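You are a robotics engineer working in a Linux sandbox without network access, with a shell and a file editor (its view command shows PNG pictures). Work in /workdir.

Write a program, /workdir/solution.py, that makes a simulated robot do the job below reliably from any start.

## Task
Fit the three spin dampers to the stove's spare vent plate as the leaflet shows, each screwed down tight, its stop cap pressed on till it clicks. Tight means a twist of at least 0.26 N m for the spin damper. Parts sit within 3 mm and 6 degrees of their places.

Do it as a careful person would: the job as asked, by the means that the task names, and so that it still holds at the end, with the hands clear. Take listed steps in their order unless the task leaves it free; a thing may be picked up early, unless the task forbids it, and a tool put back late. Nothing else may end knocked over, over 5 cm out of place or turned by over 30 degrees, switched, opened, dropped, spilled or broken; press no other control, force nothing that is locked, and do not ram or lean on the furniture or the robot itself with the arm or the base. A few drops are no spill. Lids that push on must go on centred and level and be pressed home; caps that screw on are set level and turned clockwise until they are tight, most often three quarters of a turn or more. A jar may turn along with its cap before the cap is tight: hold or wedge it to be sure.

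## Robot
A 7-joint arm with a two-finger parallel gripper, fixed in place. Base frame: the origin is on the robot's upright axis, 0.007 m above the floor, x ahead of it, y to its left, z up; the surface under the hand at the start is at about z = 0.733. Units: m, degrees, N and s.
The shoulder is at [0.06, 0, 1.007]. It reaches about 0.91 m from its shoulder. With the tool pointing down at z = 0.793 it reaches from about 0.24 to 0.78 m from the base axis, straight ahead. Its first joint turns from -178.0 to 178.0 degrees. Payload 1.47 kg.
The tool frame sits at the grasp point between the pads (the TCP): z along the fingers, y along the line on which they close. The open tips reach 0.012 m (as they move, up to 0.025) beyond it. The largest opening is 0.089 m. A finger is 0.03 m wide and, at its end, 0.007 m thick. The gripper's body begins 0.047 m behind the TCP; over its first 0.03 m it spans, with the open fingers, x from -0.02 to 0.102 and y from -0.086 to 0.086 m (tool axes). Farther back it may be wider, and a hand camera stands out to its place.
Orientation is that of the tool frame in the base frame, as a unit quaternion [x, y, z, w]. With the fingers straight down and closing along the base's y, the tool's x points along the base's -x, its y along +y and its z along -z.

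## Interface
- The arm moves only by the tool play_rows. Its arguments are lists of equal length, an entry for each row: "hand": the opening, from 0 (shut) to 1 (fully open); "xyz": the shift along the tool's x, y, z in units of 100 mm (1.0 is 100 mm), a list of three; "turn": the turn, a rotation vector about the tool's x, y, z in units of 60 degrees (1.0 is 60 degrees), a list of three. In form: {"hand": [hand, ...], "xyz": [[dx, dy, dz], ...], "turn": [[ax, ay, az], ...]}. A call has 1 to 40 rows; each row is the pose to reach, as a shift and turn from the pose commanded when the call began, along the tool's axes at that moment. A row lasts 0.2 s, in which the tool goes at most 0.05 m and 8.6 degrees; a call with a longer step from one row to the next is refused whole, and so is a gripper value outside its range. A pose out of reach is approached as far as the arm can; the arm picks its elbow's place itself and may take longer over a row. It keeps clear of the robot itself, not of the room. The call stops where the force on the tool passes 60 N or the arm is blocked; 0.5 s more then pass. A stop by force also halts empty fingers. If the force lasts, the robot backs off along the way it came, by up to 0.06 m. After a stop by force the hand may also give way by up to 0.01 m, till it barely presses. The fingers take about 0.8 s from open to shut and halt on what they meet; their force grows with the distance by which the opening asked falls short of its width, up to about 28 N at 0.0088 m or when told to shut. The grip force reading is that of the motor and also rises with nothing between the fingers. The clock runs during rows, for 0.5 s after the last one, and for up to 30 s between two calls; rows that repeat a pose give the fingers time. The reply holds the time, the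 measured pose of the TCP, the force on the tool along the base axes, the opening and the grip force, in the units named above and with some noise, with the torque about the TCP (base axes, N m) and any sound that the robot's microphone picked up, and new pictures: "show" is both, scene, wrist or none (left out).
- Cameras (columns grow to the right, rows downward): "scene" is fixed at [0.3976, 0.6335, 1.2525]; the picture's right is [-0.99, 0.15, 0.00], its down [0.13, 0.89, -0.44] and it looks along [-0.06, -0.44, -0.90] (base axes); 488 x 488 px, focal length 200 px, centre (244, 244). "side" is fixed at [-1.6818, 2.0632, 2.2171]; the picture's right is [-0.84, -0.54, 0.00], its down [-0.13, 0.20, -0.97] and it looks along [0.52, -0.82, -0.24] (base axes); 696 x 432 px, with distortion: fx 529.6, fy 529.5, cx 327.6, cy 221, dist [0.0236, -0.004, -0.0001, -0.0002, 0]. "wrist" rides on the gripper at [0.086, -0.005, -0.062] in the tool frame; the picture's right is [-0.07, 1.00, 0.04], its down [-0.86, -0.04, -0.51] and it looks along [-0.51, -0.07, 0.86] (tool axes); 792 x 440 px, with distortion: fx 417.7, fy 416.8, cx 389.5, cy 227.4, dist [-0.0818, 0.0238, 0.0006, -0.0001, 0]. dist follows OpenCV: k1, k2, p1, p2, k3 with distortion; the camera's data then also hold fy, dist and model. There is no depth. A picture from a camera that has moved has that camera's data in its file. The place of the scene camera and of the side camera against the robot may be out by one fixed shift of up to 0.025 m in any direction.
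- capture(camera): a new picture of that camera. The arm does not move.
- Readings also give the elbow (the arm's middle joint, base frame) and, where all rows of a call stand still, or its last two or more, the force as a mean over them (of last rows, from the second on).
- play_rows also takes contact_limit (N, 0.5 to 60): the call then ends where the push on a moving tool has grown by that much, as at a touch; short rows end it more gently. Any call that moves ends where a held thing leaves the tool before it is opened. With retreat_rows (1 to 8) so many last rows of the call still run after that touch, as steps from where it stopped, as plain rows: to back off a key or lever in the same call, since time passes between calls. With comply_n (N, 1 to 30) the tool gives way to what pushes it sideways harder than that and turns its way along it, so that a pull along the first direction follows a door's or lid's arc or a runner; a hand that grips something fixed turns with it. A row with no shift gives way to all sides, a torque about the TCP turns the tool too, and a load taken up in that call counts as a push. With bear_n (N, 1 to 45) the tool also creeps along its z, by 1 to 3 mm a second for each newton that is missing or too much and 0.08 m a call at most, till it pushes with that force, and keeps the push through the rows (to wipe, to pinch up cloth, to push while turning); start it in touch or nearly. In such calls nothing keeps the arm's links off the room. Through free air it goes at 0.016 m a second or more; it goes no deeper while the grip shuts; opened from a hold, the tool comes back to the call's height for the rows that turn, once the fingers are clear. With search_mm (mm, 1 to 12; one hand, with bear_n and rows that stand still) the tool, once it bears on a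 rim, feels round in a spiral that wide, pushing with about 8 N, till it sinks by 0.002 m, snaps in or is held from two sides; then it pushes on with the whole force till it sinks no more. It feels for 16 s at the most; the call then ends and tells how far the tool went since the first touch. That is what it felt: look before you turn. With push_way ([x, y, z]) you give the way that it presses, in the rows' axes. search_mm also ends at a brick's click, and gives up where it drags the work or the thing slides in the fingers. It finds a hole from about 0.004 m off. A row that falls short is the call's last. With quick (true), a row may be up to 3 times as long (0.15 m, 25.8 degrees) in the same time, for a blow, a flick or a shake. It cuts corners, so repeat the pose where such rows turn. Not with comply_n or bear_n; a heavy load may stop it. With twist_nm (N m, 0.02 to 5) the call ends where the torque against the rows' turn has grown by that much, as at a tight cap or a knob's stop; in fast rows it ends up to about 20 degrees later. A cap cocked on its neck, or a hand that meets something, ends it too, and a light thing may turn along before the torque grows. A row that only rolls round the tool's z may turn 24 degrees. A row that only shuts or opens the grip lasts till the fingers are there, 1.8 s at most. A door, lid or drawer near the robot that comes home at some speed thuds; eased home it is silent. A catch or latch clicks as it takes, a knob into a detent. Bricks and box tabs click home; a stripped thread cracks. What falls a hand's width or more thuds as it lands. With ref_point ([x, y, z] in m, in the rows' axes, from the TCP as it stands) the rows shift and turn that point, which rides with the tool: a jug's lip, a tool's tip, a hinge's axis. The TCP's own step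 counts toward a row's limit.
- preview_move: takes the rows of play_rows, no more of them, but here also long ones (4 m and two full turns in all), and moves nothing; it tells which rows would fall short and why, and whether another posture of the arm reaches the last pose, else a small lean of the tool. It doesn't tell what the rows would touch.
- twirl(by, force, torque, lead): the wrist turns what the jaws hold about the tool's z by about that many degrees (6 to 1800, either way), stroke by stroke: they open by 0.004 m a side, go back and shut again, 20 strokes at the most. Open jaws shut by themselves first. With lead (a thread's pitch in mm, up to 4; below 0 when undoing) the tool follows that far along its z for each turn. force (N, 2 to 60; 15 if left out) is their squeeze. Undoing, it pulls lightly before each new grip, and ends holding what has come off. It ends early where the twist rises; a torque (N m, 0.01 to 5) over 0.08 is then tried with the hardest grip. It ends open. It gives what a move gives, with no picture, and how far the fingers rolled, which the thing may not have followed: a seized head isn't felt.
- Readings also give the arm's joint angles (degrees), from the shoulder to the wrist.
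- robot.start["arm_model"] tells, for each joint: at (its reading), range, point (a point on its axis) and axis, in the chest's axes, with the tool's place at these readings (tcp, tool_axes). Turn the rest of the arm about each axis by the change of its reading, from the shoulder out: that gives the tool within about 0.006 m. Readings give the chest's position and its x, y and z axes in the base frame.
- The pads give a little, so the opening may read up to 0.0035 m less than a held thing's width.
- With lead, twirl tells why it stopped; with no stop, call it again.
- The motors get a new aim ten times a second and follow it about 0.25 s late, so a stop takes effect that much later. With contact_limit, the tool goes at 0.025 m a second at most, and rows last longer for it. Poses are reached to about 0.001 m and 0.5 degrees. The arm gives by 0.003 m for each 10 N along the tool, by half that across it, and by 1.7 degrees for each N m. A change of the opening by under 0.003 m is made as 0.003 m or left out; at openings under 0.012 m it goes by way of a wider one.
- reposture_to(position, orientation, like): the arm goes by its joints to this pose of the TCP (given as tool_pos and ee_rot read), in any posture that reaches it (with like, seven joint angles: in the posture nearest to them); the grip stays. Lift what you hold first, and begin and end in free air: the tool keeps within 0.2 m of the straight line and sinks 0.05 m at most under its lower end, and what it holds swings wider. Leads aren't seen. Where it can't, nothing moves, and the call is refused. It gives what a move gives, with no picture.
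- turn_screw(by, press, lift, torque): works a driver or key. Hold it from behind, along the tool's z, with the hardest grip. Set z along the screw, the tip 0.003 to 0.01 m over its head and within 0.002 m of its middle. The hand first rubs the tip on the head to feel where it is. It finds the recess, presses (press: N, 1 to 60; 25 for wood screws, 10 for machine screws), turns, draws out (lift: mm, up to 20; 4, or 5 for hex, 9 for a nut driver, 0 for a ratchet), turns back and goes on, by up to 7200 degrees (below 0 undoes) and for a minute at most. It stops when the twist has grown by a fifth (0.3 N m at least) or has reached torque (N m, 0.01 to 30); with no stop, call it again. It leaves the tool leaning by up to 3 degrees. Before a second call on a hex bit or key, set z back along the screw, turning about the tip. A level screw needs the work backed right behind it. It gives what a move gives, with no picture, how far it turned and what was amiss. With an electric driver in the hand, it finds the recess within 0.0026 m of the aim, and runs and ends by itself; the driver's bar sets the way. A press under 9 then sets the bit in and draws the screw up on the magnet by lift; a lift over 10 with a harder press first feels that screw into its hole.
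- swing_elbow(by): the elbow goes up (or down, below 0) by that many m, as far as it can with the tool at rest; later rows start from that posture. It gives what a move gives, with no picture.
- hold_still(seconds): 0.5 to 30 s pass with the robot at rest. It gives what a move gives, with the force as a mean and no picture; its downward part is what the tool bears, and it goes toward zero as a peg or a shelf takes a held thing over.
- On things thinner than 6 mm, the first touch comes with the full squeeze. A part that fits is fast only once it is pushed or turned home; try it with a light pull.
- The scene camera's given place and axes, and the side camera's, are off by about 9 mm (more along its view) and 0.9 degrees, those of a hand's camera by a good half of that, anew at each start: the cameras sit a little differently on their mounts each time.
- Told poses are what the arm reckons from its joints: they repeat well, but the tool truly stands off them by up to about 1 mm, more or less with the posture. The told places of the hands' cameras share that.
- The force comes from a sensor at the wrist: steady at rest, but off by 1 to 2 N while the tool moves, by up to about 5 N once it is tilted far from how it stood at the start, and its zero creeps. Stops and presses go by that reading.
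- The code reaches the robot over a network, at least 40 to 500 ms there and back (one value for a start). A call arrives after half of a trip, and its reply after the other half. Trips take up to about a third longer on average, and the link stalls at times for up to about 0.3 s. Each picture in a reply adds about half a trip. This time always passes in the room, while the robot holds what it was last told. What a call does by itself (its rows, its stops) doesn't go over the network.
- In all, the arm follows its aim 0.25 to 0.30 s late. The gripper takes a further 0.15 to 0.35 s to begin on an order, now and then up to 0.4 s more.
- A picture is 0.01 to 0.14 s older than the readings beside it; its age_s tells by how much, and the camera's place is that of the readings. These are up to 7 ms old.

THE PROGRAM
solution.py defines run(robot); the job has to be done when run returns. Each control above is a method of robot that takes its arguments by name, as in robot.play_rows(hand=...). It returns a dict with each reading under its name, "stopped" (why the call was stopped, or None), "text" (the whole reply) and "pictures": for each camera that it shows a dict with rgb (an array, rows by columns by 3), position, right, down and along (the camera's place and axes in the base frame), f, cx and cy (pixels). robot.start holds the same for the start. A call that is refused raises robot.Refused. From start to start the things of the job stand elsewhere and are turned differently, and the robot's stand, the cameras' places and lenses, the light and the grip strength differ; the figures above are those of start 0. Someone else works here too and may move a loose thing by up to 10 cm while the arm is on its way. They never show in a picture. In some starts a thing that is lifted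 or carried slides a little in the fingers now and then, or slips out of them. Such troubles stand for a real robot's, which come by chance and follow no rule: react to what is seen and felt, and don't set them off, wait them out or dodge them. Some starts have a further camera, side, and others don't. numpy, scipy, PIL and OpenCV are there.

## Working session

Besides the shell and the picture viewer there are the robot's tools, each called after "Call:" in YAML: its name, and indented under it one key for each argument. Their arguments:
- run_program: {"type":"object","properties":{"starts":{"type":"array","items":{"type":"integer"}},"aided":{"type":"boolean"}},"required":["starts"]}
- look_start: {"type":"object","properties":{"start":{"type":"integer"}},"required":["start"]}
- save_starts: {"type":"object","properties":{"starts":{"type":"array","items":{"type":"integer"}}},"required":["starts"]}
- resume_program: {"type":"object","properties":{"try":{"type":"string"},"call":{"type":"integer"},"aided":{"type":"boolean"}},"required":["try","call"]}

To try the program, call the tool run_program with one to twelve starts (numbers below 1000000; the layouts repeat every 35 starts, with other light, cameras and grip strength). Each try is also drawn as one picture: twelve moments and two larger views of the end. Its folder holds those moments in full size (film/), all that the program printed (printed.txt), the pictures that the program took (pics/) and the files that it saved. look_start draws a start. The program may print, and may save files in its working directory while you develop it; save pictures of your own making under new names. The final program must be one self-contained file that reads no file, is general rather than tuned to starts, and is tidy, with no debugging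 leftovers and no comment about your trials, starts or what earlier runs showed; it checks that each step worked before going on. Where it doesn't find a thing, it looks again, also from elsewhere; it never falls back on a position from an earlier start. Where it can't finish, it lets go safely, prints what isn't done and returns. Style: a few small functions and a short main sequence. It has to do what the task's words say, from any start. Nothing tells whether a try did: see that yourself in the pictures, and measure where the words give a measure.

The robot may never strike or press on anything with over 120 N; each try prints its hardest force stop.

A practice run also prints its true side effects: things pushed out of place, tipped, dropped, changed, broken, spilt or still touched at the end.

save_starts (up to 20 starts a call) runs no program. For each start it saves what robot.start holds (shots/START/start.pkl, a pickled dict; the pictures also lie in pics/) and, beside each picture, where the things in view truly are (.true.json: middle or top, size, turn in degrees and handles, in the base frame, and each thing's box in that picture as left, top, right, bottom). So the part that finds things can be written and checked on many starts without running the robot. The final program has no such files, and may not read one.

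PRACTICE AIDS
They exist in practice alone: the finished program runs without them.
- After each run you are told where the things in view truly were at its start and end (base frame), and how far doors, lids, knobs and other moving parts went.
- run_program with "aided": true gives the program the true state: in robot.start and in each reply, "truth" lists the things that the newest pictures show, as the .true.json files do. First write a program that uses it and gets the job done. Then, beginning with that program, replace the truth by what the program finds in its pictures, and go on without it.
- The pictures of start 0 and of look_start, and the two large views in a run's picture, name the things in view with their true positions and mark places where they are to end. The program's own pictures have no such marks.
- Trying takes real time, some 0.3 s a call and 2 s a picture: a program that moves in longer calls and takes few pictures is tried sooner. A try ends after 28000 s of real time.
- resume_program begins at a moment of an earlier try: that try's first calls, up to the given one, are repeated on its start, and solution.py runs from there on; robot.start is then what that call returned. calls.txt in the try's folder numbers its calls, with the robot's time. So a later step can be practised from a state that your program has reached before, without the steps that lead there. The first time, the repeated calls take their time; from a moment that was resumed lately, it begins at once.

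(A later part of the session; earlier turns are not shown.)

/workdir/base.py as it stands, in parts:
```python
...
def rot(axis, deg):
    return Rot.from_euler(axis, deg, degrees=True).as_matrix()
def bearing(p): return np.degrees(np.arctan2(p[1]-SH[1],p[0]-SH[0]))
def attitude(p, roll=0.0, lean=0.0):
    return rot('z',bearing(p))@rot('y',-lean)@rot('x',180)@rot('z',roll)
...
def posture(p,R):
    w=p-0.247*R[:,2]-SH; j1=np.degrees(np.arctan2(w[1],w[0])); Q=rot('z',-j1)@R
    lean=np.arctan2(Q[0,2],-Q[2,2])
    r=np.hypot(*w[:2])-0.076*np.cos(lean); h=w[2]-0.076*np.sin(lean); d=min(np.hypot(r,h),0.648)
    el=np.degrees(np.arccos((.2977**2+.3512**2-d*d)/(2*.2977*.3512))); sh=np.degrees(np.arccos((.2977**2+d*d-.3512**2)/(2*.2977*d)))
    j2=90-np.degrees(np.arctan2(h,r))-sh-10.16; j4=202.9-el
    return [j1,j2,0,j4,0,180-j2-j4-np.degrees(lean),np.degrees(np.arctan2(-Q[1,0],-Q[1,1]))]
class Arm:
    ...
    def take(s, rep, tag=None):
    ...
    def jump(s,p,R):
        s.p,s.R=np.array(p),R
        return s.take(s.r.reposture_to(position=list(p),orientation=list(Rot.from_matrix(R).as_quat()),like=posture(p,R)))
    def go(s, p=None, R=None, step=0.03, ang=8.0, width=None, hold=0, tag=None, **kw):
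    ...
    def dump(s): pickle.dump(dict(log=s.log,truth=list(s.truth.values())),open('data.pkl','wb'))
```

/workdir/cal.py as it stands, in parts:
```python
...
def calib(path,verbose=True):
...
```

```bash
cd /workdir; d=$(ls -d runs/* | tail -1); tail -n +9 $d/log.txt | sed -E 's/ e \[[^]]*\] \[[^]]*\]//'
```

```text
left t 50.3 z 0.9203 F [-0.2, 0.2, -0.3] T [-0.04, -0.02, 0.0] w 0.0304 0.0 j7 -0.2 []
      [([0.516, 0.441, 0.795], -93.0, 0)]
spin damper (0, 0) [-0.29  0.32] [-0.08  0.38] depth 6.3 False [0.0, -0.3, -2.6]
down t 69.8 z 0.8376 F [0.6, 0.6, -2.8] T [0.03, -0.07, 0.03] w 0.058 27.8 j7 -0.1 ["stopped in row 9: the force on the tool changed by as much as was asked; the commanded pose now lies on the row's line, as far along as the tool got"]
      [([0.516, 0.44, 0.811], 44.0, 0)]
1 76.5 0.8373 -46.2 [-1.1, -0.5, 0.2] [0.0, -0.12, 0.0] 0.058  
3 91.8 0.8359 -46.1 [1.4, -2.7, -0.3] [0.04, 0.06, 0.04] 0.058  
5 107.2 0.8358 -46.1 [0.6, 0.2, 0.0] [0.09, -0.07, 0.0] 0.058  
7 122.6 0.835 -46.1 [0.1, 0.0, 0.0] [-0.06, 0.06, 0.0] 0.058  
9 139.3 0.834 -45.9 [-0.7, -0.3, -0.1] [0.08, -0.12, 0.01] 0.058  
11 153.9 0.8336 -45.9 [0.3, 0.5, -0.1] [-0.05, 0.08, -0.01] 0.058  
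13 168.9 0.8325 -46.1 [-0.3, -0.2, 0.3] [-0.06, 0.09, 0.03] 0.058  
15 183.9 0.8321 -46.2 [-0.6, -1.4, 0.7] [0.05, 0.0, -0.03] 0.058  
17 198.7 0.8319 -46.3 [0.9, -2.7, 0.5] [0.05, -0.07, 0.04] 0.058  
19 213.7 0.8312 -46.2 [0.5, -3.3, 0.9] [0.06, -0.05, 0.03] 0.058  
21 228.4 0.8304 -46.2 [-0.4, -0.3, 0.1] [0.11, -0.11, -0.03] 0.058  
23 243.3 0.8298 -46.1 [0.3, -2.8, 0.5] [0.06, -0.07, 0.01] 0.058  
25 258.1 0.829 -46.2 [-1.1, -0.5, 0.9] [0.02, 0.01, -0.04] 0.058  
27 270.0 0.8296 33.9 [-0.1, 1.3, 0.0] [0.01, -0.01, -0.17] 0.058 stopped in row 4: the torque grew by the amount asked; the commanded pose is now the measured one 
tight t 271.8 z 0.8296 F [-0.2, 0.6, 0.0] T [-0.04, -0.01, -0.12] w 0.058 27.9 j7 9.0 []
      [([0.516, 0.44, 0.803], -148.0, 0)]
more 273.2 0.8296 32.9 [0.0, 0.0, -0.2] [-0.05, -0.04, 0.19] 0.058  
more 274.4 0.8296 30.9 [0.2, -0.2, -0.2] [0.03, 0.06, 0.16] 0.058  
more 275.6 0.8296 29.0 [0.1, -0.2, -0.2] [-0.02, -0.02, 0.24] 0.058  
more 276.9 0.8296 26.7 [0.1, -0.2, 0.0] [0.03, 0.02, 0.18] 0.058  
more 278.1 0.8295 24.8 [0.2, -0.3, 0.0] [-0.01, -0.02, 0.23] 0.058  
more 279.3 0.8295 22.8 [0.3, -0.5, -0.2] [0.02, 0.01, 0.2] 0.058  
more 280.5 0.8295 21.0 [0.4, -0.5, -0.2] [0.03, 0.06, 0.27] 0.058  
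more 281.7 0.8295 19.0 [0.0, -0.2, -0.1] [-0.03, -0.02, 0.3] 0.058  
more 282.9 0.8295 17.7 [0.2, -0.3, 0.0] [-0.05, 0.0, 0.69] 0.058  
left t 286.0 z 0.9203 F [-0.2, -0.2, 0.1] T [0.02, -0.03, 0.0] w 0.0696 0.0 j7 26.0 []
      [([0.516, 0.44, 0.803], -164.0, 0)]
touch 0.8746857
cap 304.5 0.8661 44.0 [-0.1, -0.3, 0.7] [0.01, 0.01, 0.0] 0.0168 stopped in row 10: the force on the tool changed by as much as was asked; the commanded pose now lies on the row's line, as far along as the tool got 
press 305.7 0.866 44.0 [0.1, -0.1, 2.1] [0.01, -0.01, 0.0] 0.0168  
press 306.9 0.866 44.0 [0.2, 0.0, 3.2] [0.02, -0.02, 0.0] 0.0168  
press 308.1 0.866 44.0 [-0.5, -0.5, 4.9] [-0.04, 0.02, 0.0] 0.0168  
press 309.3 0.8659 44.1 [-0.8, -1.1, 7.1] [-0.02, 0.04, 0.01] 0.0168  
press 310.6 0.8659 44.1 [-1.1, -1.8, 8.3] [-0.01, 0.08, 0.01] 0.0168  
press 311.8 0.8658 44.1 [-2.0, -2.1, 9.7] [-0.07, 0.06, 0.01] 0.0168  
press 313.0 0.8658 44.1 [-2.5, -3.0, 11.4] [-0.04, 0.08, 0.0] 0.0168  
press 314.2 0.8649 44.1 [-3.6, -4.0, 12.1] [-0.09, 0.12, 0.0] 0.0168  snap
press 315.4 0.8649 44.0 [-5.7, -5.6, 15.2] [-0.14, 0.17, -0.01] 0.0168  
press 316.6 0.8649 44.0 [-6.3, -6.3, 16.6] [-0.14, 0.19, -0.02] 0.0168  
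press 317.8 0.8649 44.1 [-6.8, -6.9, 18.0] [-0.15, 0.22, -0.02] 0.0168  
press 319.0 0.8648 44.1 [-5.7, -6.0, 18.4] [-0.15, 0.18, -0.03] 0.0168  
press 320.2 0.8648 44.1 [-6.3, -6.4, 19.9] [-0.17, 0.17, -0.02] 0.0168  
press 321.5 0.8648 44.1 [-7.6, -7.5, 22.7] [-0.2, 0.19, -0.03] 0.0168  
press 322.7 0.8648 44.1 [-7.5, -8.0, 24.0] [-0.16, 0.24, -0.02] 0.0168  
press 323.9 0.8641 44.1 [-7.7, -7.6, 24.3] [-0.19, 0.17, -0.02] 0.0168  
left t 329.0 z 0.9202 F [0.1, -0.1, -0.4] T [0.02, 0.01, 0.0] w 0.0293 0.0 j7 0.2 []
      [([0.517, 0.441, 0.842], 144.0, 0)]
```

```bash
cd /workdir; ls -l --time-style=full-iso solution.py runs/010_start2/film.png | cut -c30-
cat base.py > solution.py; cat >> solution.py <<'E'
CAM=np.array([0.086,0,-0.062])
def run(robot):
    a = Arm(robot)
    pl = a.things('vent plate')[0]
    c = np.array(pl['centre']); z=pl['foot_top_z'][0]; c[2]=z
    u=rot('z',pl['yaw']+90)[:,0]; v=rot('z',pl['yaw']+90)[:,1]
    def snap(p,R,tag):
        a.jump(p,R); a.take(robot.capture(camera='wrist'),tag)
    def look(q,off,tag,aim=22):
        off=np.array(off,float)
        while True:
            e=q+rot('z',bearing(q))@off
            R=attitude(e,0,aim+np.degrees(np.arctan2(-off[0],off[2]))); p=e-R@CAM
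            if posture(p,R)[3]>45: break
            off[0]-=.02
        snap(p,R,tag)
    a.go(a.p*[1,1,0]+Z*max(1.08,a.p[2]))
    look(c-u*.08,[0,0,.45],'high',26)
    p=c-u*.05+Z*.28; snap(p,attitude(p,0,75),'leaflet')
    for k in (-.33,-.11,.11,.33): look(c-u*.07+v*k,[0,0,.40],'survey',28)
    p=c-u*0.03+Z*0.17
    for roll in (-120,0,120): snap(p,attitude(p,roll),'plate')
    p=c-u*0.08+Z*0.15
    snap(p,attitude(p,90,25),'plate'); snap(p,attitude(p,0,40),'plate')
    things=[t for n in ('spark screen','brass collar','stop cap','spin damper') for t in a.things(n)]
    things.sort(key=lambda t:-bearing(t['centre']))
    for t in things:
        q=np.array(t['centre']); q[2]=z
        h=.17 if t['size'][0]<.03 else .23
        for off in ((0.04,0.09,h),(-0.10,0,h),(0.04,-0.09,h)):
            look(q,off,(t['name'],t['centre']))
        a.go(a.p*[1,1,0]+Z*max(z+.17,a.p[2]))
    a.dump()
E
```

```text
03 1970-01-01 00:00:00.000000000 +0000 runs/010_start2/film.png
19 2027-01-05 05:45:36.507481450 +0000 solution.py
```

Call:
run_program:
  starts: [3]
  aided: true

```text
start 3: the program crashed; ended at 6 s after 3 calls; force stops 0; side effects: none; picture: runs/011_start3/film.png
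truly, at the start (base frame, m): vent plate middle [0.412, 0.546, 0.785], turned -38.0 degrees; spark screen middle [0.556, 0.278, 0.749], turned -87.0 degrees; brass collar middle [0.401, 0.335, 0.737], turned -129.0 degrees; spark screen middle [0.662, 0.395, 0.749], turned -141.0 degrees; brass collar middle [0.316, 0.496, 0.749], turned -57.0 degrees; spark screen middle [0.676, 0.289, 0.749], turned -118.0 degrees; brass collar middle [0.39, 0.373, 0.749], turned 60.0 degrees; spin damper middle [0.172, 0.606, 0.76], turned 159.0 degrees; stop cap middle [0.325, 0.377, 0.74], turned 52.0 degrees; spin damper middle [0.15, 0.816, 0.757], turned 84.0 degrees; stop cap middle [0.269, 0.512, 0.752], turned -8.0 degrees; spin damper middle [0.081, 0.683, 0.76], turned 76.0 degrees; stop cap middle [0.476, 0.372, 0.752], turned -52.0 degrees; damper parts board middle [0.4, 0.507, 0.738], turned -40.0 degrees
truly, at the end (base frame, m): vent plate middle [0.412, 0.546, 0.785], turned -38.0 degrees; spark screen middle [0.556, 0.278, 0.749], turned -87.0 degrees; brass collar middle [0.401, 0.335, 0.737], turned -129.0 degrees; spark screen middle [0.662, 0.395, 0.749], turned -141.0 degrees; brass collar middle [0.316, 0.496, 0.749], turned -57.0 degrees; spark screen middle [0.676, 0.289, 0.749], turned -118.0 degrees; brass collar middle [0.39, 0.373, 0.749], turned 60.0 degrees; spin damper middle [0.172, 0.606, 0.76], turned 159.0 degrees; stop cap middle [0.325, 0.377, 0.74], turned 52.0 degrees; spin damper middle [0.15, 0.816, 0.757], turned 84.0 degrees; stop cap middle [0.269, 0.512, 0.752], turned -8.0 degrees; spin damper middle [0.081, 0.683, 0.76], turned 76.0 degrees; stop cap middle [0.476, 0.372, 0.752], turned -52.0 degrees; damper parts board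 middle [0.4, 0.507, 0.738], turned -40.0 degrees
Traceback (most recent call last):
  File "solution.py", line 76, in run
    look(c-u*.08,[0,0,.45],'high',26)
    ~~~~^^^^^^^^^^^^^^^^^^^^^^^^^^^^^
  File "solution.py", line 74, in look
    snap(p,R,tag)
    ~~~~^^^^^^^^^
  File "solution.py", line 66, in snap
    a.jump(p,R); a.take(robot.capture(camera='wrist'),tag)
                 ~~~~~~^^^^^^^^^^^^^^^^^^^^^^^^^^^^^^^^^^^
  File "solution.py", line 26, in take
    s.mp = np.array(rep['tool_pos'], float); s.mR = Rot.from_quat(rep['ee_rot']).as_matrix()
                    ~~~^^^^^^^^^^^^
KeyError: 'tool_pos'
```

```bash
cd /workdir; d=$(ls -d runs/* | tail -1); cat $d/log.txt; python3 -c "
from cal import *
calib('$d')"
```

```text
Traceback (most recent call last):
  File "<string>", line 3, in <module>
    calib('runs/011_start3')
    ~~~~~^^^^^^^^^^^^^^^^^^^
  File "/workdir/cal.py", line 3, in calib
    D=load(path); V=[View(l) for l in D['log']]
  File "/workdir/dev.py", line 6, in load
    D=pickle.load(open(path+'/data.pkl','rb'))
                  ~~~~^^^^^^^^^^^^^^^^^^^^^^^
FileNotFoundError: [Errno 2] No such file or directory: 'runs/011_start3/data.pkl'
```

```bash
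cd /workdir; sed -i "s/a.take(robot.capture(camera='wrist'),tag)/a.take({**a.last,**robot.capture(camera='wrist')},tag)/" solution.py; cp solution.py collect.py
```

```text
(no output)
```

Call:
run_program:
  starts: [3,5,8,11,12,15,16,18,22,24,33,34]
  aided: true

```text
start 3: the program ran to its end; ended at 176 s after 107 calls; force stops 0; side effects: none; picture: runs/012_start3/film.png
truly, at the start (base frame, m): vent plate middle [0.412, 0.546, 0.785], turned -38.0 degrees; spark screen middle [0.556, 0.278, 0.749], turned -87.0 degrees; brass collar middle [0.401, 0.335, 0.737], turned -129.0 degrees; spark screen middle [0.662, 0.395, 0.749], turned -141.0 degrees; brass collar middle [0.316, 0.496, 0.749], turned -57.0 degrees; spark screen middle [0.676, 0.289, 0.749], turned -118.0 degrees; brass collar middle [0.39, 0.373, 0.749], turned 60.0 degrees; spin damper middle [0.172, 0.606, 0.76], turned 159.0 degrees; stop cap middle [0.325, 0.377, 0.74], turned 52.0 degrees; spin damper middle [0.15, 0.816, 0.757], turned 84.0 degrees; stop cap middle [0.269, 0.512, 0.752], turned -8.0 degrees; spin damper middle [0.081, 0.683, 0.76], turned 76.0 degrees; stop cap middle [0.476, 0.372, 0.752], turned -52.0 degrees; damper parts board middle [0.4, 0.507, 0.738], turned -40.0 degrees
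truly, at the end (base frame, m): vent plate middle [0.412, 0.546, 0.785], turned -38.0 degrees; spark screen middle [0.556, 0.278, 0.749], turned -87.0 degrees; spark screen middle [0.662, 0.395, 0.749], turned -141.0 degrees; brass collar middle [0.316, 0.496, 0.749], turned -57.0 degrees; spark screen middle [0.676, 0.289, 0.749], turned -118.0 degrees; brass collar middle [0.39, 0.373, 0.749], turned 60.0 degrees; spin damper middle [0.172, 0.606, 0.76], turned 159.0 degrees; spin damper middle [0.15, 0.816, 0.757], turned 84.0 degrees; stop cap middle [0.269, 0.512, 0.752], turned -8.0 degrees; spin damper middle [0.081, 0.683, 0.76], turned 76.0 degrees; stop cap middle [0.476, 0.372, 0.752], turned -52.0 degrees

start 5: the program ran to its end; ended at 139 s after 107 calls; force stops 0; side effects: none; picture: runs/012_start5/film.png
truly, at the start (base frame, m): vent plate middle [0.481, 0.458, 0.803], turned -50.0 degrees; spark screen middle [0.582, 0.15, 0.766], turned -118.0 degrees; spark screen middle [0.63, 0.283, 0.766], turned -148.0 degrees; brass collar middle [0.337, 0.367, 0.758], turned 28.0 degrees; spark screen middle [0.727, 0.231, 0.766], turned -8.0 degrees; brass collar middle [0.344, 0.404, 0.766], turned 130.0 degrees; spin damper middle [0.185, 0.507, 0.773], turned -22.0 degrees; stop cap middle [0.436, 0.305, 0.769], turned 35.0 degrees; spin damper middle [0.333, 0.606, 0.777], turned 120.0 degrees; stop cap middle [0.42, 0.282, 0.758], turned -13.0 degrees; spin damper middle [0.22, 0.693, 0.777], turned 134.0 degrees; stop cap middle [0.502, 0.278, 0.769], turned -113.0 degrees; damper parts board middle [0.449, 0.424, 0.755], turned -46.0 degrees
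truly, at the end (base frame, m): vent plate middle [0.481, 0.458, 0.803], turned -50.0 degrees; spark screen middle [0.582, 0.15, 0.766], turned -118.0 degrees; brass collar middle [0.252, 0.431, 0.754], turned -5.0 degrees; spark screen middle [0.63, 0.283, 0.766], turned -148.0 degrees; brass collar middle [0.337, 0.367, 0.758], turned 28.0 degrees; spark screen middle [0.727, 0.231, 0.766], turned -8.0 degrees; brass collar middle [0.344, 0.404, 0.766], turned 130.0 degrees; spin damper middle [0.185, 0.507, 0.773], turned -22.0 degrees; stop cap middle [0.436, 0.305, 0.769], turned 35.0 degrees; spin damper middle [0.333, 0.606, 0.777], turned 120.0 degrees; stop cap middle [0.42, 0.282, 0.758], turned -13.0 degrees; spin damper middle [0.22, 0.693, 0.777], turned 134.0 degrees; stop cap middle [0.502, 0.278, 0.769], turned -113.0 degrees; damper parts board middle [0.449, 0.424, 0.755], turned -46.0 degrees
truly, parts that move: brown mailer left front ear turns from 90 (shut) to 0 (open) degrees: -0 at the start, -0 to -0 on the way, -0 at the end; brown mailer left outer wall turns from 90 (shut) to 0 (open) degrees: -0 at the start, -0 to -0 on the way, -0 at the end; brown mailer front wall turns from 90 (shut) to 0 (open) degrees: 0 at the start, 0 to 0 on the way, 0 at the end; brown mailer left inner wall turns from 90 (shut) to 0 (open) degrees: -0 at the start, -0 to -0 on the way, -0 at the end; brown mailer left back ear turns from 90 (shut) to 0 (open) degrees: 0 at the start, 0 to 0 on the way, 0 at the end; brown mailer back wall turns from 90 (shut) to 0 (open) degrees: -0 at the start, -0 to -0 on the way, -0 at the end; brown mailer right outer wall turns from 90 (shut) to 0 (open) degrees: -0 at the start, -0 to -0 on the way, -0 at the end

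start 8: the program crashed; ended at 104 s after 82 calls; force stops 0; side effects: none; picture: runs/012_start8/film.png
truly, at the start (base frame, m): vent plate middle [0.472, 0.477, 0.796], turned -49.0 degrees; spark screen middle [0.563, 0.121, 0.76], turned -173.0 degrees; spark screen middle [0.481, 0.204, 0.757], turned 180.0 degrees; spark screen middle [0.651, 0.182, 0.76], turned -165.0 degrees; brass collar middle [0.41, 0.325, 0.76], turned -150.0 degrees; spin damper middle [0.146, 0.641, 0.771], turned -140.0 degrees; spin damper middle [0.338, 0.65, 0.771], turned 115.0 degrees; stop cap middle [0.391, 0.346, 0.763], turned 158.0 degrees; spin damper middle [0.184, 0.763, 0.766], turned -34.0 degrees; stop cap middle [0.401, 0.249, 0.751], turned -54.0 degrees
truly, at the end (base frame, m): vent plate middle [0.472, 0.477, 0.796], turned -49.0 degrees; spark screen middle [0.563, 0.121, 0.76], turned -173.0 degrees; spark screen middle [0.481, 0.204, 0.757], turned 180.0 degrees; spark screen middle [0.651, 0.182, 0.76], turned -165.0 degrees; brass collar middle [0.41, 0.325, 0.76], turned -150.0 degrees; spin damper middle [0.146, 0.641, 0.771], turned -140.0 degrees; stop cap middle [0.323, 0.427, 0.763], turned -106.0 degrees; spin damper middle [0.338, 0.65, 0.771], turned 115.0 degrees; stop cap middle [0.391, 0.346, 0.763], turned 158.0 degrees; spin damper middle [0.184, 0.763, 0.766], turned -34.0 degrees; stop cap middle [0.401, 0.249, 0.751], turned -54.0 degrees; damper parts board middle [0.427, 0.456, 0.749], turned -50.0 degrees
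Traceback (most recent call last):
  File "solution.py", line 89, in run
    look(q,off,(t['name'],t['centre']))
    ~~~~^^^^^^^^^^^^^^^^^^^^^^^^^^^^^^^
  File "solution.py", line 74, in look
    snap(p,R,tag)
    ~~~~^^^^^^^^^
  File "solution.py", line 66, in snap
    a.jump(p,R); a.take({**a.last,**robot.capture(camera='wrist')},tag)
    ~~~~~~^^^^^
  File "solution.py", line 41, in jump
    return s.take(s.r.reposture_to(position=list(p),orientation=list(Rot.from_matrix(R).as_quat()),like=posture(p,R)))
                  ~~~~~~~~~~~~~~~~^^^^^^^^^^^^^^^^^^^^^^^^^^^^^^^^^^^^^^^^^^^^^^^^^^^^^^^^^^^^^^^^^^^^^^^^^^^^^^^^^^^
Refused: it found no way there; nothing moved

start 11: the program crashed; ended at 42 s after 33 calls; force stops 0; side effects: none; picture: runs/012_start11/film.png
truly, at the start (base frame, m): vent plate middle [0.509, 0.363, 0.807], turned -44.0 degrees; spark screen middle [0.611, 0.063, 0.767], turned 148.0 degrees; brass collar middle [0.313, 0.279, 0.755], turned -45.0 degrees; spark screen middle [0.703, 0.203, 0.767], turned 155.0 degrees; brass collar middle [0.444, 0.249, 0.766], turned -14.0 degrees; spark screen middle [0.769, 0.137, 0.767], turned 119.0 degrees; brass collar middle [0.378, 0.355, 0.766], turned -1.0 degrees; spin damper middle [0.228, 0.389, 0.775], turned -132.0 degrees; stop cap middle [0.361, 0.281, 0.759], turned 113.0 degrees; spin damper middle [0.336, 0.527, 0.778], turned -165.0 degrees; stop cap middle [0.479, 0.237, 0.77], turned -33.0 degrees; spin damper middle [0.23, 0.604, 0.778], turned 58.0 degrees; stop cap middle [0.4, 0.228, 0.759], turned -146.0 degrees
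truly, at the end (base frame, m): vent plate middle [0.509, 0.363, 0.807], turned -44.0 degrees; spark screen middle [0.611, 0.063, 0.767], turned 148.0 degrees; brass collar middle [0.313, 0.279, 0.755], turned -45.0 degrees; spark screen middle [0.703, 0.203, 0.767], turned 155.0 degrees; brass collar middle [0.444, 0.249, 0.766], turned -14.0 degrees; spark screen middle [0.769, 0.137, 0.767], turned 119.0 degrees; brass collar middle [0.378, 0.355, 0.766], turned -1.0 degrees; spin damper middle [0.228, 0.389, 0.775], turned -132.0 degrees; stop cap middle [0.361, 0.281, 0.759], turned 113.0 degrees; spin damper middle [0.336, 0.527, 0.778], turned -165.0 degrees; spin damper middle [0.23, 0.604, 0.778], turned 58.0 degrees; stop cap middle [0.4, 0.228, 0.759], turned -146.0 degrees; damper parts board middle [0.482, 0.335, 0.755], turned -44.0 degrees
Traceback (most recent call last):
  File "solution.py", line 89, in run
    look(q,off,(t['name'],t['centre']))
    ~~~~^^^^^^^^^^^^^^^^^^^^^^^^^^^^^^^
  File "solution.py", line 74, in look
    snap(p,R,tag)
    ~~~~^^^^^^^^^
  File "solution.py", line 66, in snap
    a.jump(p,R); a.take({**a.last,**robot.capture(camera='wrist')},tag)
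    ~~~~~~^^^^^
  File "solution.py", line 41, in jump
    return s.take(s.r.reposture_to(position=list(p),orientation=list(Rot.from_matrix(R).as_quat()),like=posture(p,R)))
                  ~~~~~~~~~~~~~~~~^^^^^^^^^^^^^^^^^^^^^^^^^^^^^^^^^^^^^^^^^^^^^^^^^^^^^^^^^^^^^^^^^^^^^^^^^^^^^^^^^^^
Refused: it found no way there; nothing moved

start 12: the program crashed; ended at 72 s after 54 calls; force stops 0; side effects: none; picture: runs/012_start12/film.png
truly, at the start (base frame, m): vent plate middle [0.407, 0.425, 0.803], turned -59.0 degrees; spark screen middle [0.486, 0.186, 0.765], turned 176.0 degrees; brass collar middle [0.219, 0.481, 0.765], turned -145.0 degrees; spark screen middle [0.562, 0.231, 0.765], turned 19.0 degrees; brass collar middle [0.28, 0.344, 0.753], turned 141.0 degrees; spark screen middle [0.642, 0.136, 0.765], turned 33.0 degrees; brass collar middle [0.248, 0.385, 0.753], turned -72.0 degrees; spin damper middle [0.129, 0.523, 0.773], turned -178.0 degrees; stop cap middle [0.354, 0.25, 0.757], turned 164.0 degrees; spin damper middle [0.248, 0.578, 0.776], turned 150.0 degrees; stop cap middle [0.314, 0.36, 0.768], turned -20.0 degrees; spin damper middle [0.102, 0.669, 0.774], turned 127.0 degrees; stop cap middle [0.396, 0.158, 0.757], turned -121.0 degrees; damper parts board middle [0.396, 0.391, 0.754], turned -52.0 degrees
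truly, at the end (base frame, m): vent plate middle [0.407, 0.425, 0.803], turned -59.0 degrees; spark screen middle [0.486, 0.186, 0.765], turned 176.0 degrees; brass collar middle [0.219, 0.481, 0.765], turned -145.0 degrees; spark screen middle [0.562, 0.231, 0.765], turned 19.0 degrees; brass collar middle [0.28, 0.344, 0.753], turned 141.0 degrees; spark screen middle [0.642, 0.136, 0.765], turned 33.0 degrees; brass collar middle [0.248, 0.385, 0.753], turned -72.0 degrees; spin damper middle [0.129, 0.523, 0.773], turned -178.0 degrees; stop cap middle [0.354, 0.25, 0.757], turned 164.0 degrees; spin damper middle [0.248, 0.578, 0.776], turned 150.0 degrees; stop cap middle [0.314, 0.36, 0.768], turned -20.0 degrees; spin damper middle [0.102, 0.669, 0.774], turned 127.0 degrees; stop cap middle [0.396, 0.158, 0.757], turned -121.0 degrees; damper parts board middle [0.396, 0.391, 0.754], turned -52.0 degrees; brown mailer left inner wall middle [0.295, 0.443, 0.479], turned to -0.0 degrees (shut 90.0, open 0.0); brown mailer left front ear middle [0.353, 0.363, 0.479], turned to -0.0 degrees (shut 90.0, open 0.0)
truly, parts that move: brown mailer left front ear turns from 90 (shut) to 0 (open) degrees: -0 at the start, -0 to -0 on the way, -0 at the end; brown mailer left outer wall turns from 90 (shut) to 0 (open) degrees: -0 at the start, -0 to -0 on the way, -0 at the end; brown mailer left inner wall turns from 90 (shut) to 0 (open) degrees: -0 at the start, -0 to -0 on the way, -0 at the end; brown mailer front wall turns from 90 (shut) to 0 (open) degrees: 0 at the start, 0 to 0 on the way, 0 at the end
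Traceback (most recent call last):
  File "solution.py", line 89, in run
    look(q,off,(t['name'],t['centre']))
    ~~~~^^^^^^^^^^^^^^^^^^^^^^^^^^^^^^^
  File "solution.py", line 74, in look
    snap(p,R,tag)
    ~~~~^^^^^^^^^
  File "solution.py", line 66, in snap
    a.jump(p,R); a.take({**a.last,**robot.capture(camera='wrist')},tag)
    ~~~~~~^^^^^
  File "solution.py", line 41, in jump
    return s.take(s.r.reposture_to(position=list(p),orientation=list(Rot.from_matrix(R).as_quat()),like=posture(p,R)))
                  ~~~~~~~~~~~~~~~~^^^^^^^^^^^^^^^^^^^^^^^^^^^^^^^^^^^^^^^^^^^^^^^^^^^^^^^^^^^^^^^^^^^^^^^^^^^^^^^^^^^
Refused: it found no way there; nothing moved

start 15: the program crashed; ended at 64 s after 47 calls; force stops 0; side effects: none; picture: runs/012_start15/film.png
truly, at the start (base frame, m): vent plate middle [0.397, 0.433, 0.796], turned -43.0 degrees; spark screen middle [0.455, 0.156, 0.756], turned -121.0 degrees; brass collar middle [0.216, 0.398, 0.747], turned 105.0 degrees; spark screen middle [0.573, 0.266, 0.759], turned -116.0 degrees; brass collar middle [0.355, 0.265, 0.75], turned 117.0 degrees; spark screen middle [0.646, 0.209, 0.759], turned 6.0 degrees; brass collar middle [0.279, 0.348, 0.747], turned 50.0 degrees; spin damper middle [0.188, 0.527, 0.77], turned 139.0 degrees; stop cap middle [0.256, 0.378, 0.751], turned 130.0 degrees; spin damper middle [0.24, 0.645, 0.77], turned 157.0 degrees; stop cap middle [0.288, 0.415, 0.762], turned -17.0 degrees; spin damper middle [0.133, 0.624, 0.77], turned -32.0 degrees; stop cap middle [0.484, 0.246, 0.762], turned 171.0 degrees
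truly, at the end (base frame, m): vent plate middle [0.397, 0.433, 0.796], turned -43.0 degrees; spark screen middle [0.455, 0.156, 0.756], turned -121.0 degrees; brass collar middle [0.216, 0.398, 0.747], turned 105.0 degrees; spark screen middle [0.573, 0.266, 0.759], turned -116.0 degrees; brass collar middle [0.355, 0.265, 0.75], turned 117.0 degrees; spark screen middle [0.646, 0.209, 0.759], turned 6.0 degrees; brass collar middle [0.279, 0.348, 0.747], turned 50.0 degrees; spin damper middle [0.188, 0.527, 0.77], turned 139.0 degrees; stop cap middle [0.256, 0.378, 0.751], turned 130.0 degrees; spin damper middle [0.24, 0.645, 0.77], turned 157.0 degrees; stop cap middle [0.288, 0.415, 0.762], turned -17.0 degrees; spin damper middle [0.133, 0.624, 0.77], turned -32.0 degrees; damper parts board middle [0.386, 0.411, 0.748], turned -48.0 degrees; brown mailer left front ear middle [0.262, 0.427, 0.474], turned to -0.0 degrees (shut 90.0, open 0.0); brown mailer left inner wall middle [0.27, 0.526, 0.474], turned to 0.0 degrees (shut 90.0, open 0.0); brown mailer left outer wall middle [0.31, 0.486, 0.474], turned to -0.0 degrees (shut 90.0, open 0.0)
truly, parts that move: brown mailer front wall turns from 90 (shut) to 0 (open) degrees: 0 at the start, 0 to 0 on the way, 0 at the end; brown mailer left front ear turns from 90 (shut) to 0 (open) degrees: -0 at the start, -0 to -0 on the way, -0 at the end; brown mailer left inner wall turns from 90 (shut) to 0 (open) degrees: 0 at the start, 0 to 0 on the way, 0 at the end; brown mailer left outer wall turns from 90 (shut) to 0 (open) degrees: -0 at the start, -0 to -0 on the way, -0 at the end; brown mailer left back ear turns from 90 (shut) to 0 (open) degrees: 0 at the start, 0 to 0 on the way, 0 at the end
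Traceback (most recent call last):
  File "solution.py", line 89, in run
    look(q,off,(t['name'],t['centre']))
    ~~~~^^^^^^^^^^^^^^^^^^^^^^^^^^^^^^^
  File "solution.py", line 74, in look
    snap(p,R,tag)
    ~~~~^^^^^^^^^
  File "solution.py", line 66, in snap
    a.jump(p,R); a.take({**a.last,**robot.capture(camera='wrist')},tag)
    ~~~~~~^^^^^
  File "solution.py", line 41, in jump
    return s.take(s.r.reposture_to(position=list(p),orientation=list(Rot.from_matrix(R).as_quat()),like=posture(p,R)))
                  ~~~~~~~~~~~~~~~~^^^^^^^^^^^^^^^^^^^^^^^^^^^^^^^^^^^^^^^^^^^^^^^^^^^^^^^^^^^^^^^^^^^^^^^^^^^^^^^^^^^
Refused: it found no way there; nothing moved

start 16: the program ran to its end; ended at 132 s after 107 calls; force stops 0; side effects: none; picture: runs/012_start16/film.png
truly, at the start (base frame, m): vent plate middle [0.507, 0.486, 0.805], turned -49.0 degrees; spark screen middle [0.603, 0.159, 0.765], turned 34.0 degrees; brass collar middle [0.284, 0.477, 0.753], turned 30.0 degrees; spark screen middle [0.66, 0.298, 0.765], turned -92.0 degrees; brass collar middle [0.372, 0.456, 0.765], turned -133.0 degrees; spark screen middle [0.743, 0.262, 0.765], turned 48.0 degrees; brass collar middle [0.337, 0.449, 0.765], turned -58.0 degrees; spin damper middle [0.208, 0.545, 0.773], turned -95.0 degrees; stop cap middle [0.402, 0.391, 0.768], turned 19.0 degrees; spin damper middle [0.33, 0.665, 0.777], turned 17.0 degrees; stop cap middle [0.438, 0.402, 0.768], turned 101.0 degrees; spin damper middle [0.149, 0.72, 0.773], turned 120.0 degrees; stop cap middle [0.436, 0.287, 0.757], turned -162.0 degrees; damper parts board middle [0.471, 0.459, 0.754], turned -47.0 degrees
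truly, at the end (base frame, m): vent plate middle [0.507, 0.486, 0.805], turned -49.0 degrees; spark screen middle [0.603, 0.159, 0.765], turned 34.0 degrees; spark screen middle [0.66, 0.298, 0.765], turned -92.0 degrees; spark screen middle [0.743, 0.262, 0.765], turned 48.0 degrees; spin damper middle [0.208, 0.545, 0.773], turned -95.0 degrees; spin damper middle [0.33, 0.665, 0.777], turned 17.0 degrees; spin damper middle [0.149, 0.72, 0.773], turned 120.0 degrees; stop cap middle [0.436, 0.287, 0.757], turned -162.0 degrees; damper parts board middle [0.471, 0.459, 0.754], turned -47.0 degrees
truly, parts that move: brown mailer front wall turns from 90 (shut) to 0 (open) degrees: 0 at the start, 0 to 0 on the way, 0 at the end; brown mailer right outer wall turns from 90 (shut) to 0 (open) degrees: -0 at the start, -0 to -0 on the way, -0 at the end; brown mailer left front ear turns from 90 (shut) to 0 (open) degrees: -0 at the start, -0 to -0 on the way, -0 at the end; brown mailer left inner wall turns from 90 (shut) to 0 (open) degrees: 0 at the start, 0 to 0 on the way, 0 at the end; brown mailer left outer wall turns from 90 (shut) to 0 (open) degrees: -0 at the start, -0 to -0 on the way, -0 at the end; brown mailer right inner wall turns from 90 (shut) to 0 (open) degrees: 0 at the start, 0 to 0 on the way, 0 at the end

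start 18: the program crashed; ended at 74 s after 47 calls; force stops 0; side effects: none; picture: runs/012_start18/film.png
truly, at the start (base frame, m): vent plate middle [0.59, 0.291, 0.801], turned -58.0 degrees; spark screen middle [0.644, 0.002, 0.764], turned -8.0 degrees; spark screen middle [0.737, 0.112, 0.764], turned 143.0 degrees; brass collar middle [0.476, 0.224, 0.763], turned 158.0 degrees; spark screen middle [0.852, -0.035, 0.752], turned 22.0 degrees; spin damper middle [0.342, 0.355, 0.772], turned 31.0 degrees; stop cap middle [0.435, 0.231, 0.755], turned 123.0 degrees; spin damper middle [0.419, 0.541, 0.775], turned -179.0 degrees; stop cap middle [0.545, 0.18, 0.767], turned 156.0 degrees; spin damper middle [0.29, 0.51, 0.775], turned -66.0 degrees; stop cap middle [0.585, 0.023, 0.755], turned 139.0 degrees
truly, at the end (base frame, m): vent plate middle [0.59, 0.291, 0.801], turned -58.0 degrees; spark screen middle [0.644, 0.002, 0.764], turned -8.0 degrees; brass collar middle [0.476, 0.224, 0.763], turned 158.0 degrees; brass collar middle [0.44, 0.277, 0.763], turned -168.0 degrees; spin damper middle [0.342, 0.355, 0.772], turned 31.0 degrees; stop cap middle [0.435, 0.231, 0.755], turned 123.0 degrees; spin damper middle [0.419, 0.541, 0.775], turned -179.0 degrees; spin damper middle [0.29, 0.51, 0.775], turned -66.0 degrees; damper parts board middle [0.559, 0.277, 0.753], turned -52.0 degrees
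truly, parts that move: brown mailer right front ear turns from 90 (shut) to 0 (open) degrees: -0 at the start, -0 to -0 on the way, -0 at the end; brown mailer right outer wall turns from 90 (shut) to 0 (open) degrees: -0 at the start, -0 to -0 on the way, -0 at the end; brown mailer front wall turns from 90 (shut) to 0 (open) degrees: 0 at the start, 0 to 0 on the way, 0 at the end; brown mailer left inner wall turns from 90 (shut) to 0 (open) degrees: 0 at the start, 0 to 0 on the way, 0 at the end; brown mailer left outer wall turns from 90 (shut) to 0 (open) degrees: -0 at the start, -0 to -0 on the way, -0 at the end
Traceback (most recent call last):
  File "solution.py", line 89, in run
    look(q,off,(t['name'],t['centre']))
    ~~~~^^^^^^^^^^^^^^^^^^^^^^^^^^^^^^^
  File "solution.py", line 74, in look
    snap(p,R,tag)
    ~~~~^^^^^^^^^
  File "solution.py", line 66, in snap
    a.jump(p,R); a.take({**a.last,**robot.capture(camera='wrist')},tag)
    ~~~~~~^^^^^
  File "solution.py", line 41, in jump
    return s.take(s.r.reposture_to(position=list(p),orientation=list(Rot.from_matrix(R).as_quat()),like=posture(p,R)))
                  ~~~~~~~~~~~~~~~~^^^^^^^^^^^^^^^^^^^^^^^^^^^^^^^^^^^^^^^^^^^^^^^^^^^^^^^^^^^^^^^^^^^^^^^^^^^^^^^^^^^
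Refused: it found no way there; nothing moved

start 22: the program crashed; ended at 56 s after 47 calls; force stops 0; side effects: none; picture: runs/012_start22/film.png
truly, at the start (base frame, m): vent plate middle [0.481, 0.378, 0.803], turned -41.0 degrees; spark screen middle [0.636, 0.119, 0.764], turned -3.0 degrees; spark screen middle [0.661, 0.234, 0.764], turned -66.0 degrees; brass collar middle [0.302, 0.342, 0.755], turned -35.0 degrees; spark screen middle [0.739, 0.182, 0.764], turned 29.0 degrees; brass collar middle [0.373, 0.328, 0.763], turned -178.0 degrees; spin damper middle [0.172, 0.457, 0.772], turned 127.0 degrees; stop cap middle [0.409, 0.267, 0.767], turned -76.0 degrees; spin damper middle [0.303, 0.559, 0.775], turned 132.0 degrees; stop cap middle [0.409, 0.324, 0.767], turned -171.0 degrees; spin damper middle [0.27, 0.664, 0.775], turned 79.0 degrees; stop cap middle [0.582, 0.164, 0.767], turned 42.0 degrees
truly, at the end (base frame, m): vent plate middle [0.481, 0.378, 0.803], turned -41.0 degrees; spark screen middle [0.636, 0.119, 0.764], turned -3.0 degrees; brass collar middle [0.235, 0.384, 0.752], turned -72.0 degrees; spark screen middle [0.661, 0.234, 0.764], turned -66.0 degrees; brass collar middle [0.302, 0.342, 0.755], turned -35.0 degrees; spark screen middle [0.739, 0.182, 0.764], turned 29.0 degrees; brass collar middle [0.373, 0.328, 0.763], turned -178.0 degrees; spin damper middle [0.172, 0.457, 0.772], turned 127.0 degrees; stop cap middle [0.409, 0.267, 0.767], turned -76.0 degrees; spin damper middle [0.303, 0.559, 0.775], turned 132.0 degrees; spin damper middle [0.27, 0.664, 0.775], turned 79.0 degrees; damper parts board middle [0.453, 0.367, 0.752], turned -42.0 degrees; brown mailer left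 front ear middle [0.348, 0.364, 0.478], turned to -0.0 degrees (shut 90.0, open 0.0); brown mailer left inner wall middle [0.343, 0.463, 0.478], turned to 0.0 degrees (shut 90.0, open 0.0); brown mailer left outer wall middle [0.388, 0.428, 0.478], turned to -0.0 degrees (shut 90.0, open 0.0)
truly, parts that move: brown mailer front wall turns from 90 (shut) to 0 (open) degrees: 0 at the start, 0 to 0 on the way, 0 at the end; brown mailer left front ear turns from 90 (shut) to 0 (open) degrees: -0 at the start, -0 to -0 on the way, -0 at the end; brown mailer left inner wall turns from 90 (shut) to 0 (open) degrees: 0 at the start, 0 to 0 on the way, 0 at the end; brown mailer left outer wall turns from 90 (shut) to 0 (open) degrees: -0 at the start, -0 to -0 on the way, -0 at the end; brown mailer left back ear turns from 90 (shut) to 0 (open) degrees: 0 at the start, 0 to 0 on the way, 0 at the end
Traceback (most recent call last):
  File "solution.py", line 89, in run
    look(q,off,(t['name'],t['centre']))
    ~~~~^^^^^^^^^^^^^^^^^^^^^^^^^^^^^^^
  File "solution.py", line 74, in look
    snap(p,R,tag)
    ~~~~^^^^^^^^^
  File "solution.py", line 66, in snap
    a.jump(p,R); a.take({**a.last,**robot.capture(camera='wrist')},tag)
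    ~~~~~~^^^^^
  File "solution.py", line 41, in jump
    return s.take(s.r.reposture_to(position=list(p),orientation=list(Rot.from_matrix(R).as_quat()),like=posture(p,R)))
                  ~~~~~~~~~~~~~~~~^^^^^^^^^^^^^^^^^^^^^^^^^^^^^^^^^^^^^^^^^^^^^^^^^^^^^^^^^^^^^^^^^^^^^^^^^^^^^^^^^^^
Refused: it found no way there; nothing moved

start 24: the program ran to its end; ended at 138 s after 107 calls; force stops 0; side effects: none; picture: runs/012_start24/film.png
truly, at the start (base frame, m): vent plate middle [0.546, 0.382, 0.789], turned -52.0 degrees; spark screen middle [0.591, 0.073, 0.751], turned 13.0 degrees; brass collar middle [0.345, 0.699, 0.75], turned 59.0 degrees; spark screen middle [0.674, 0.205, 0.751], turned -11.0 degrees; brass collar middle [0.475, 0.213, 0.75], turned 112.0 degrees; spark screen middle [0.747, 0.092, 0.751], turned -7.0 degrees; brass collar middle [0.454, 0.276, 0.75], turned 177.0 degrees; spin damper middle [0.294, 0.445, 0.762], turned 6.0 degrees; stop cap middle [0.454, 0.306, 0.754], turned 56.0 degrees; spin damper middle [0.412, 0.549, 0.762], turned 134.0 degrees; stop cap middle [0.502, 0.235, 0.754], turned 14.0 degrees; spin damper middle [0.278, 0.605, 0.762], turned -63.0 degrees; stop cap middle [0.489, 0.202, 0.754], turned 157.0 degrees
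truly, at the end (base frame, m): vent plate middle [0.546, 0.382, 0.789], turned -52.0 degrees; spark screen middle [0.591, 0.073, 0.751], turned 13.0 degrees; spark screen middle [0.674, 0.205, 0.751], turned -11.0 degrees; spark screen middle [0.747, 0.092, 0.751], turned -7.0 degrees; spin damper middle [0.294, 0.445, 0.762], turned 6.0 degrees; spin damper middle [0.412, 0.549, 0.762], turned 134.0 degrees; spin damper middle [0.278, 0.605, 0.762], turned -63.0 degrees; bouillon box middle [0.747, 0.057, 0.483], turned -87.0 degrees
truly, parts that move: brown mailer left outer wall turns from 90 (shut) to 0 (open) degrees: -0 at the start, -0 to -0 on the way, -0 at the end; brown mailer left inner wall turns from 90 (shut) to 0 (open) degrees: -0 at the start, -0 to -0 on the way, -0 at the end; brown mailer front wall turns from 90 (shut) to 0 (open) degrees: 0 at the start, 0 to 0 on the way, 0 at the end

start 33: the program crashed; ended at 71 s after 54 calls; force stops 0; side effects: none; picture: runs/012_start33/film.png
truly, at the start (base frame, m): vent plate middle [0.45, 0.385, 0.806], turned -51.0 degrees; spark screen middle [0.485, 0.157, 0.766], turned 107.0 degrees; spark screen middle [0.569, 0.085, 0.766], turned -175.0 degrees; brass collar middle [0.427, 0.242, 0.766], turned -24.0 degrees; spark screen middle [0.652, 0.155, 0.766], turned 34.0 degrees; spin damper middle [0.142, 0.519, 0.778], turned 118.0 degrees; stop cap middle [0.362, 0.256, 0.77], turned 91.0 degrees; spin damper middle [0.281, 0.576, 0.778], turned 119.0 degrees; stop cap middle [0.28, 0.301, 0.759], turned 113.0 degrees; spin damper middle [0.172, 0.693, 0.773], turned 69.0 degrees; stop cap middle [0.318, 0.258, 0.758], turned 178.0 degrees; damper parts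 board middle [0.403, 0.359, 0.755], turned -50.0 degrees
truly, at the end (base frame, m): vent plate middle [0.451, 0.385, 0.806], turned -51.0 degrees; spark screen middle [0.485, 0.157, 0.766], turned 107.0 degrees; spark screen middle [0.569, 0.085, 0.766], turned -175.0 degrees; brass collar middle [0.427, 0.242, 0.766], turned -24.0 degrees; spark screen middle [0.652, 0.155, 0.766], turned 34.0 degrees; brass collar middle [0.238, 0.357, 0.758], turned 127.0 degrees; spin damper middle [0.184, 0.54, 0.778], turned 145.0 degrees; stop cap middle [0.362, 0.256, 0.77], turned 91.0 degrees; spin damper middle [0.281, 0.576, 0.778], turned 119.0 degrees; stop cap middle [0.28, 0.301, 0.759], turned 113.0 degrees; spin damper middle [0.172, 0.694, 0.773], turned 69.0 degrees; stop cap middle [0.318, 0.258, 0.758], turned 178.0 degrees; damper parts board middle [0.403, 0.359, 0.755], turned -50.0 degrees; brown mailer left inner wall middle [0.248, 0.471, 0.481], turned to -0.0 degrees (shut 90.0, open 0.0); brown mailer left outer wall middle [0.299, 0.446, 0.481], turned to -0.0 degrees (shut 90.0, open 0.0); brown mailer front wall middle [0.366, 0.326, 0.481], turned to 0.0 degrees (shut 90.0, open 0.0)
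truly, parts that move: brown mailer front wall turns from 90 (shut) to 0 (open) degrees: 0 at the start, 0 to 0 on the way, 0 at the end; brown mailer left inner wall turns from 90 (shut) to 0 (open) degrees: -0 at the start, -0 to -0 on the way, -0 at the end; brown mailer left outer wall turns from 90 (shut) to 0 (open) degrees: -0 at the start, -0 to -0 on the way, -0 at the end
Traceback (most recent call last):
  File "solution.py", line 89, in run
    look(q,off,(t['name'],t['centre']))
    ~~~~^^^^^^^^^^^^^^^^^^^^^^^^^^^^^^^
  File "solution.py", line 74, in look
    snap(p,R,tag)
    ~~~~^^^^^^^^^
  File "solution.py", line 66, in snap
    a.jump(p,R); a.take({**a.last,**robot.capture(camera='wrist')},tag)
    ~~~~~~^^^^^
  File "solution.py", line 41, in jump
    return s.take(s.r.reposture_to(position=list(p),orientation=list(Rot.from_matrix(R).as_quat()),like=posture(p,R)))
                  ~~~~~~~~~~~~~~~~^^^^^^^^^^^^^^^^^^^^^^^^^^^^^^^^^^^^^^^^^^^^^^^^^^^^^^^^^^^^^^^^^^^^^^^^^^^^^^^^^^^
Refused: it found no way there; nothing moved

start 34: the program crashed; ended at 40 s after 33 calls; force stops 0; side effects: none; picture: runs/012_start34/film.png
truly, at the start (base frame, m): vent plate middle [0.424, 0.368, 0.794], turned -48.0 degrees; spark screen middle [0.527, 0.034, 0.752], turned 128.0 degrees; spark screen middle [0.622, 0.174, 0.754], turned -9.0 degrees; spark screen middle [0.699, 0.111, 0.754], turned -38.0 degrees; brass collar middle [0.418, 0.181, 0.753], turned 100.0 degrees; spin damper middle [0.199, 0.425, 0.766], turned -155.0 degrees; spin damper middle [0.265, 0.551, 0.766], turned 125.0 degrees; stop cap middle [0.362, 0.271, 0.757], turned 33.0 degrees; spin damper middle [0.185, 0.616, 0.766], turned -138.0 degrees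; stop cap middle [0.459, 0.133, 0.757], turned -142.0 degrees; damper parts board middle [0.408, 0.337, 0.742], turned -46.0 degrees; damper leaflet middle [0.561, 0.584, 0.869], turned -47.0 degrees
truly, at the end (base frame, m): vent plate middle [0.424, 0.368, 0.794], turned -48.0 degrees; spark screen middle [0.527, 0.034, 0.752], turned 128.0 degrees; brass collar middle [0.264, 0.36, 0.753], turned 66.0 degrees; spark screen middle [0.622, 0.174, 0.754], turned -9.0 degrees; brass collar middle [0.304, 0.325, 0.753], turned -109.0 degrees; spark screen middle [0.699, 0.111, 0.754], turned -38.0 degrees; spin damper middle [0.199, 0.425, 0.766], turned -155.0 degrees; stop cap middle [0.266, 0.28, 0.745], turned -46.0 degrees; spin damper middle [0.265, 0.551, 0.766], turned 125.0 degrees; stop cap middle [0.362, 0.271, 0.757], turned 33.0 degrees; spin damper middle [0.185, 0.616, 0.766], turned -138.0 degrees; damper parts board middle [0.408, 0.337, 0.742], turned -46.0 degrees
truly, parts that move: brown mailer front wall turns from 90 (shut) to 0 (open) degrees: 0 at the start, 0 to 0 on the way, 0 at the end; brown mailer left front ear turns from 90 (shut) to 0 (open) degrees: -0 at the start, -0 to -0 on the way, -0 at the end; brown mailer left inner wall turns from 90 (shut) to 0 (open) degrees: 0 at the start, 0 to 0 on the way, 0 at the end; brown mailer left outer wall turns from 90 (shut) to 0 (open) degrees: -0 at the start, -0 to -0 on the way, -0 at the end
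Traceback (most recent call last):
  File "solution.py", line 89, in run
    look(q,off,(t['name'],t['centre']))
    ~~~~^^^^^^^^^^^^^^^^^^^^^^^^^^^^^^^
  File "solution.py", line 74, in look
    snap(p,R,tag)
    ~~~~^^^^^^^^^
  File "solution.py", line 66, in snap
    a.jump(p,R); a.take({**a.last,**robot.capture(camera='wrist')},tag)
    ~~~~~~^^^^^
  File "solution.py", line 41, in jump
    return s.take(s.r.reposture_to(position=list(p),orientation=list(Rot.from_matrix(R).as_quat()),like=posture(p,R)))
                  ~~~~~~~~~~~~~~~~^^^^^^^^^^^^^^^^^^^^^^^^^^^^^^^^^^^^^^^^^^^^^^^^^^^^^^^^^^^^^^^^^^^^^^^^^^^^^^^^^^^
Refused: it found no way there; nothing moved
```

```bash
cd /workdir; ls runs/012*/data.pkl | wc -l
```

```text
4
```

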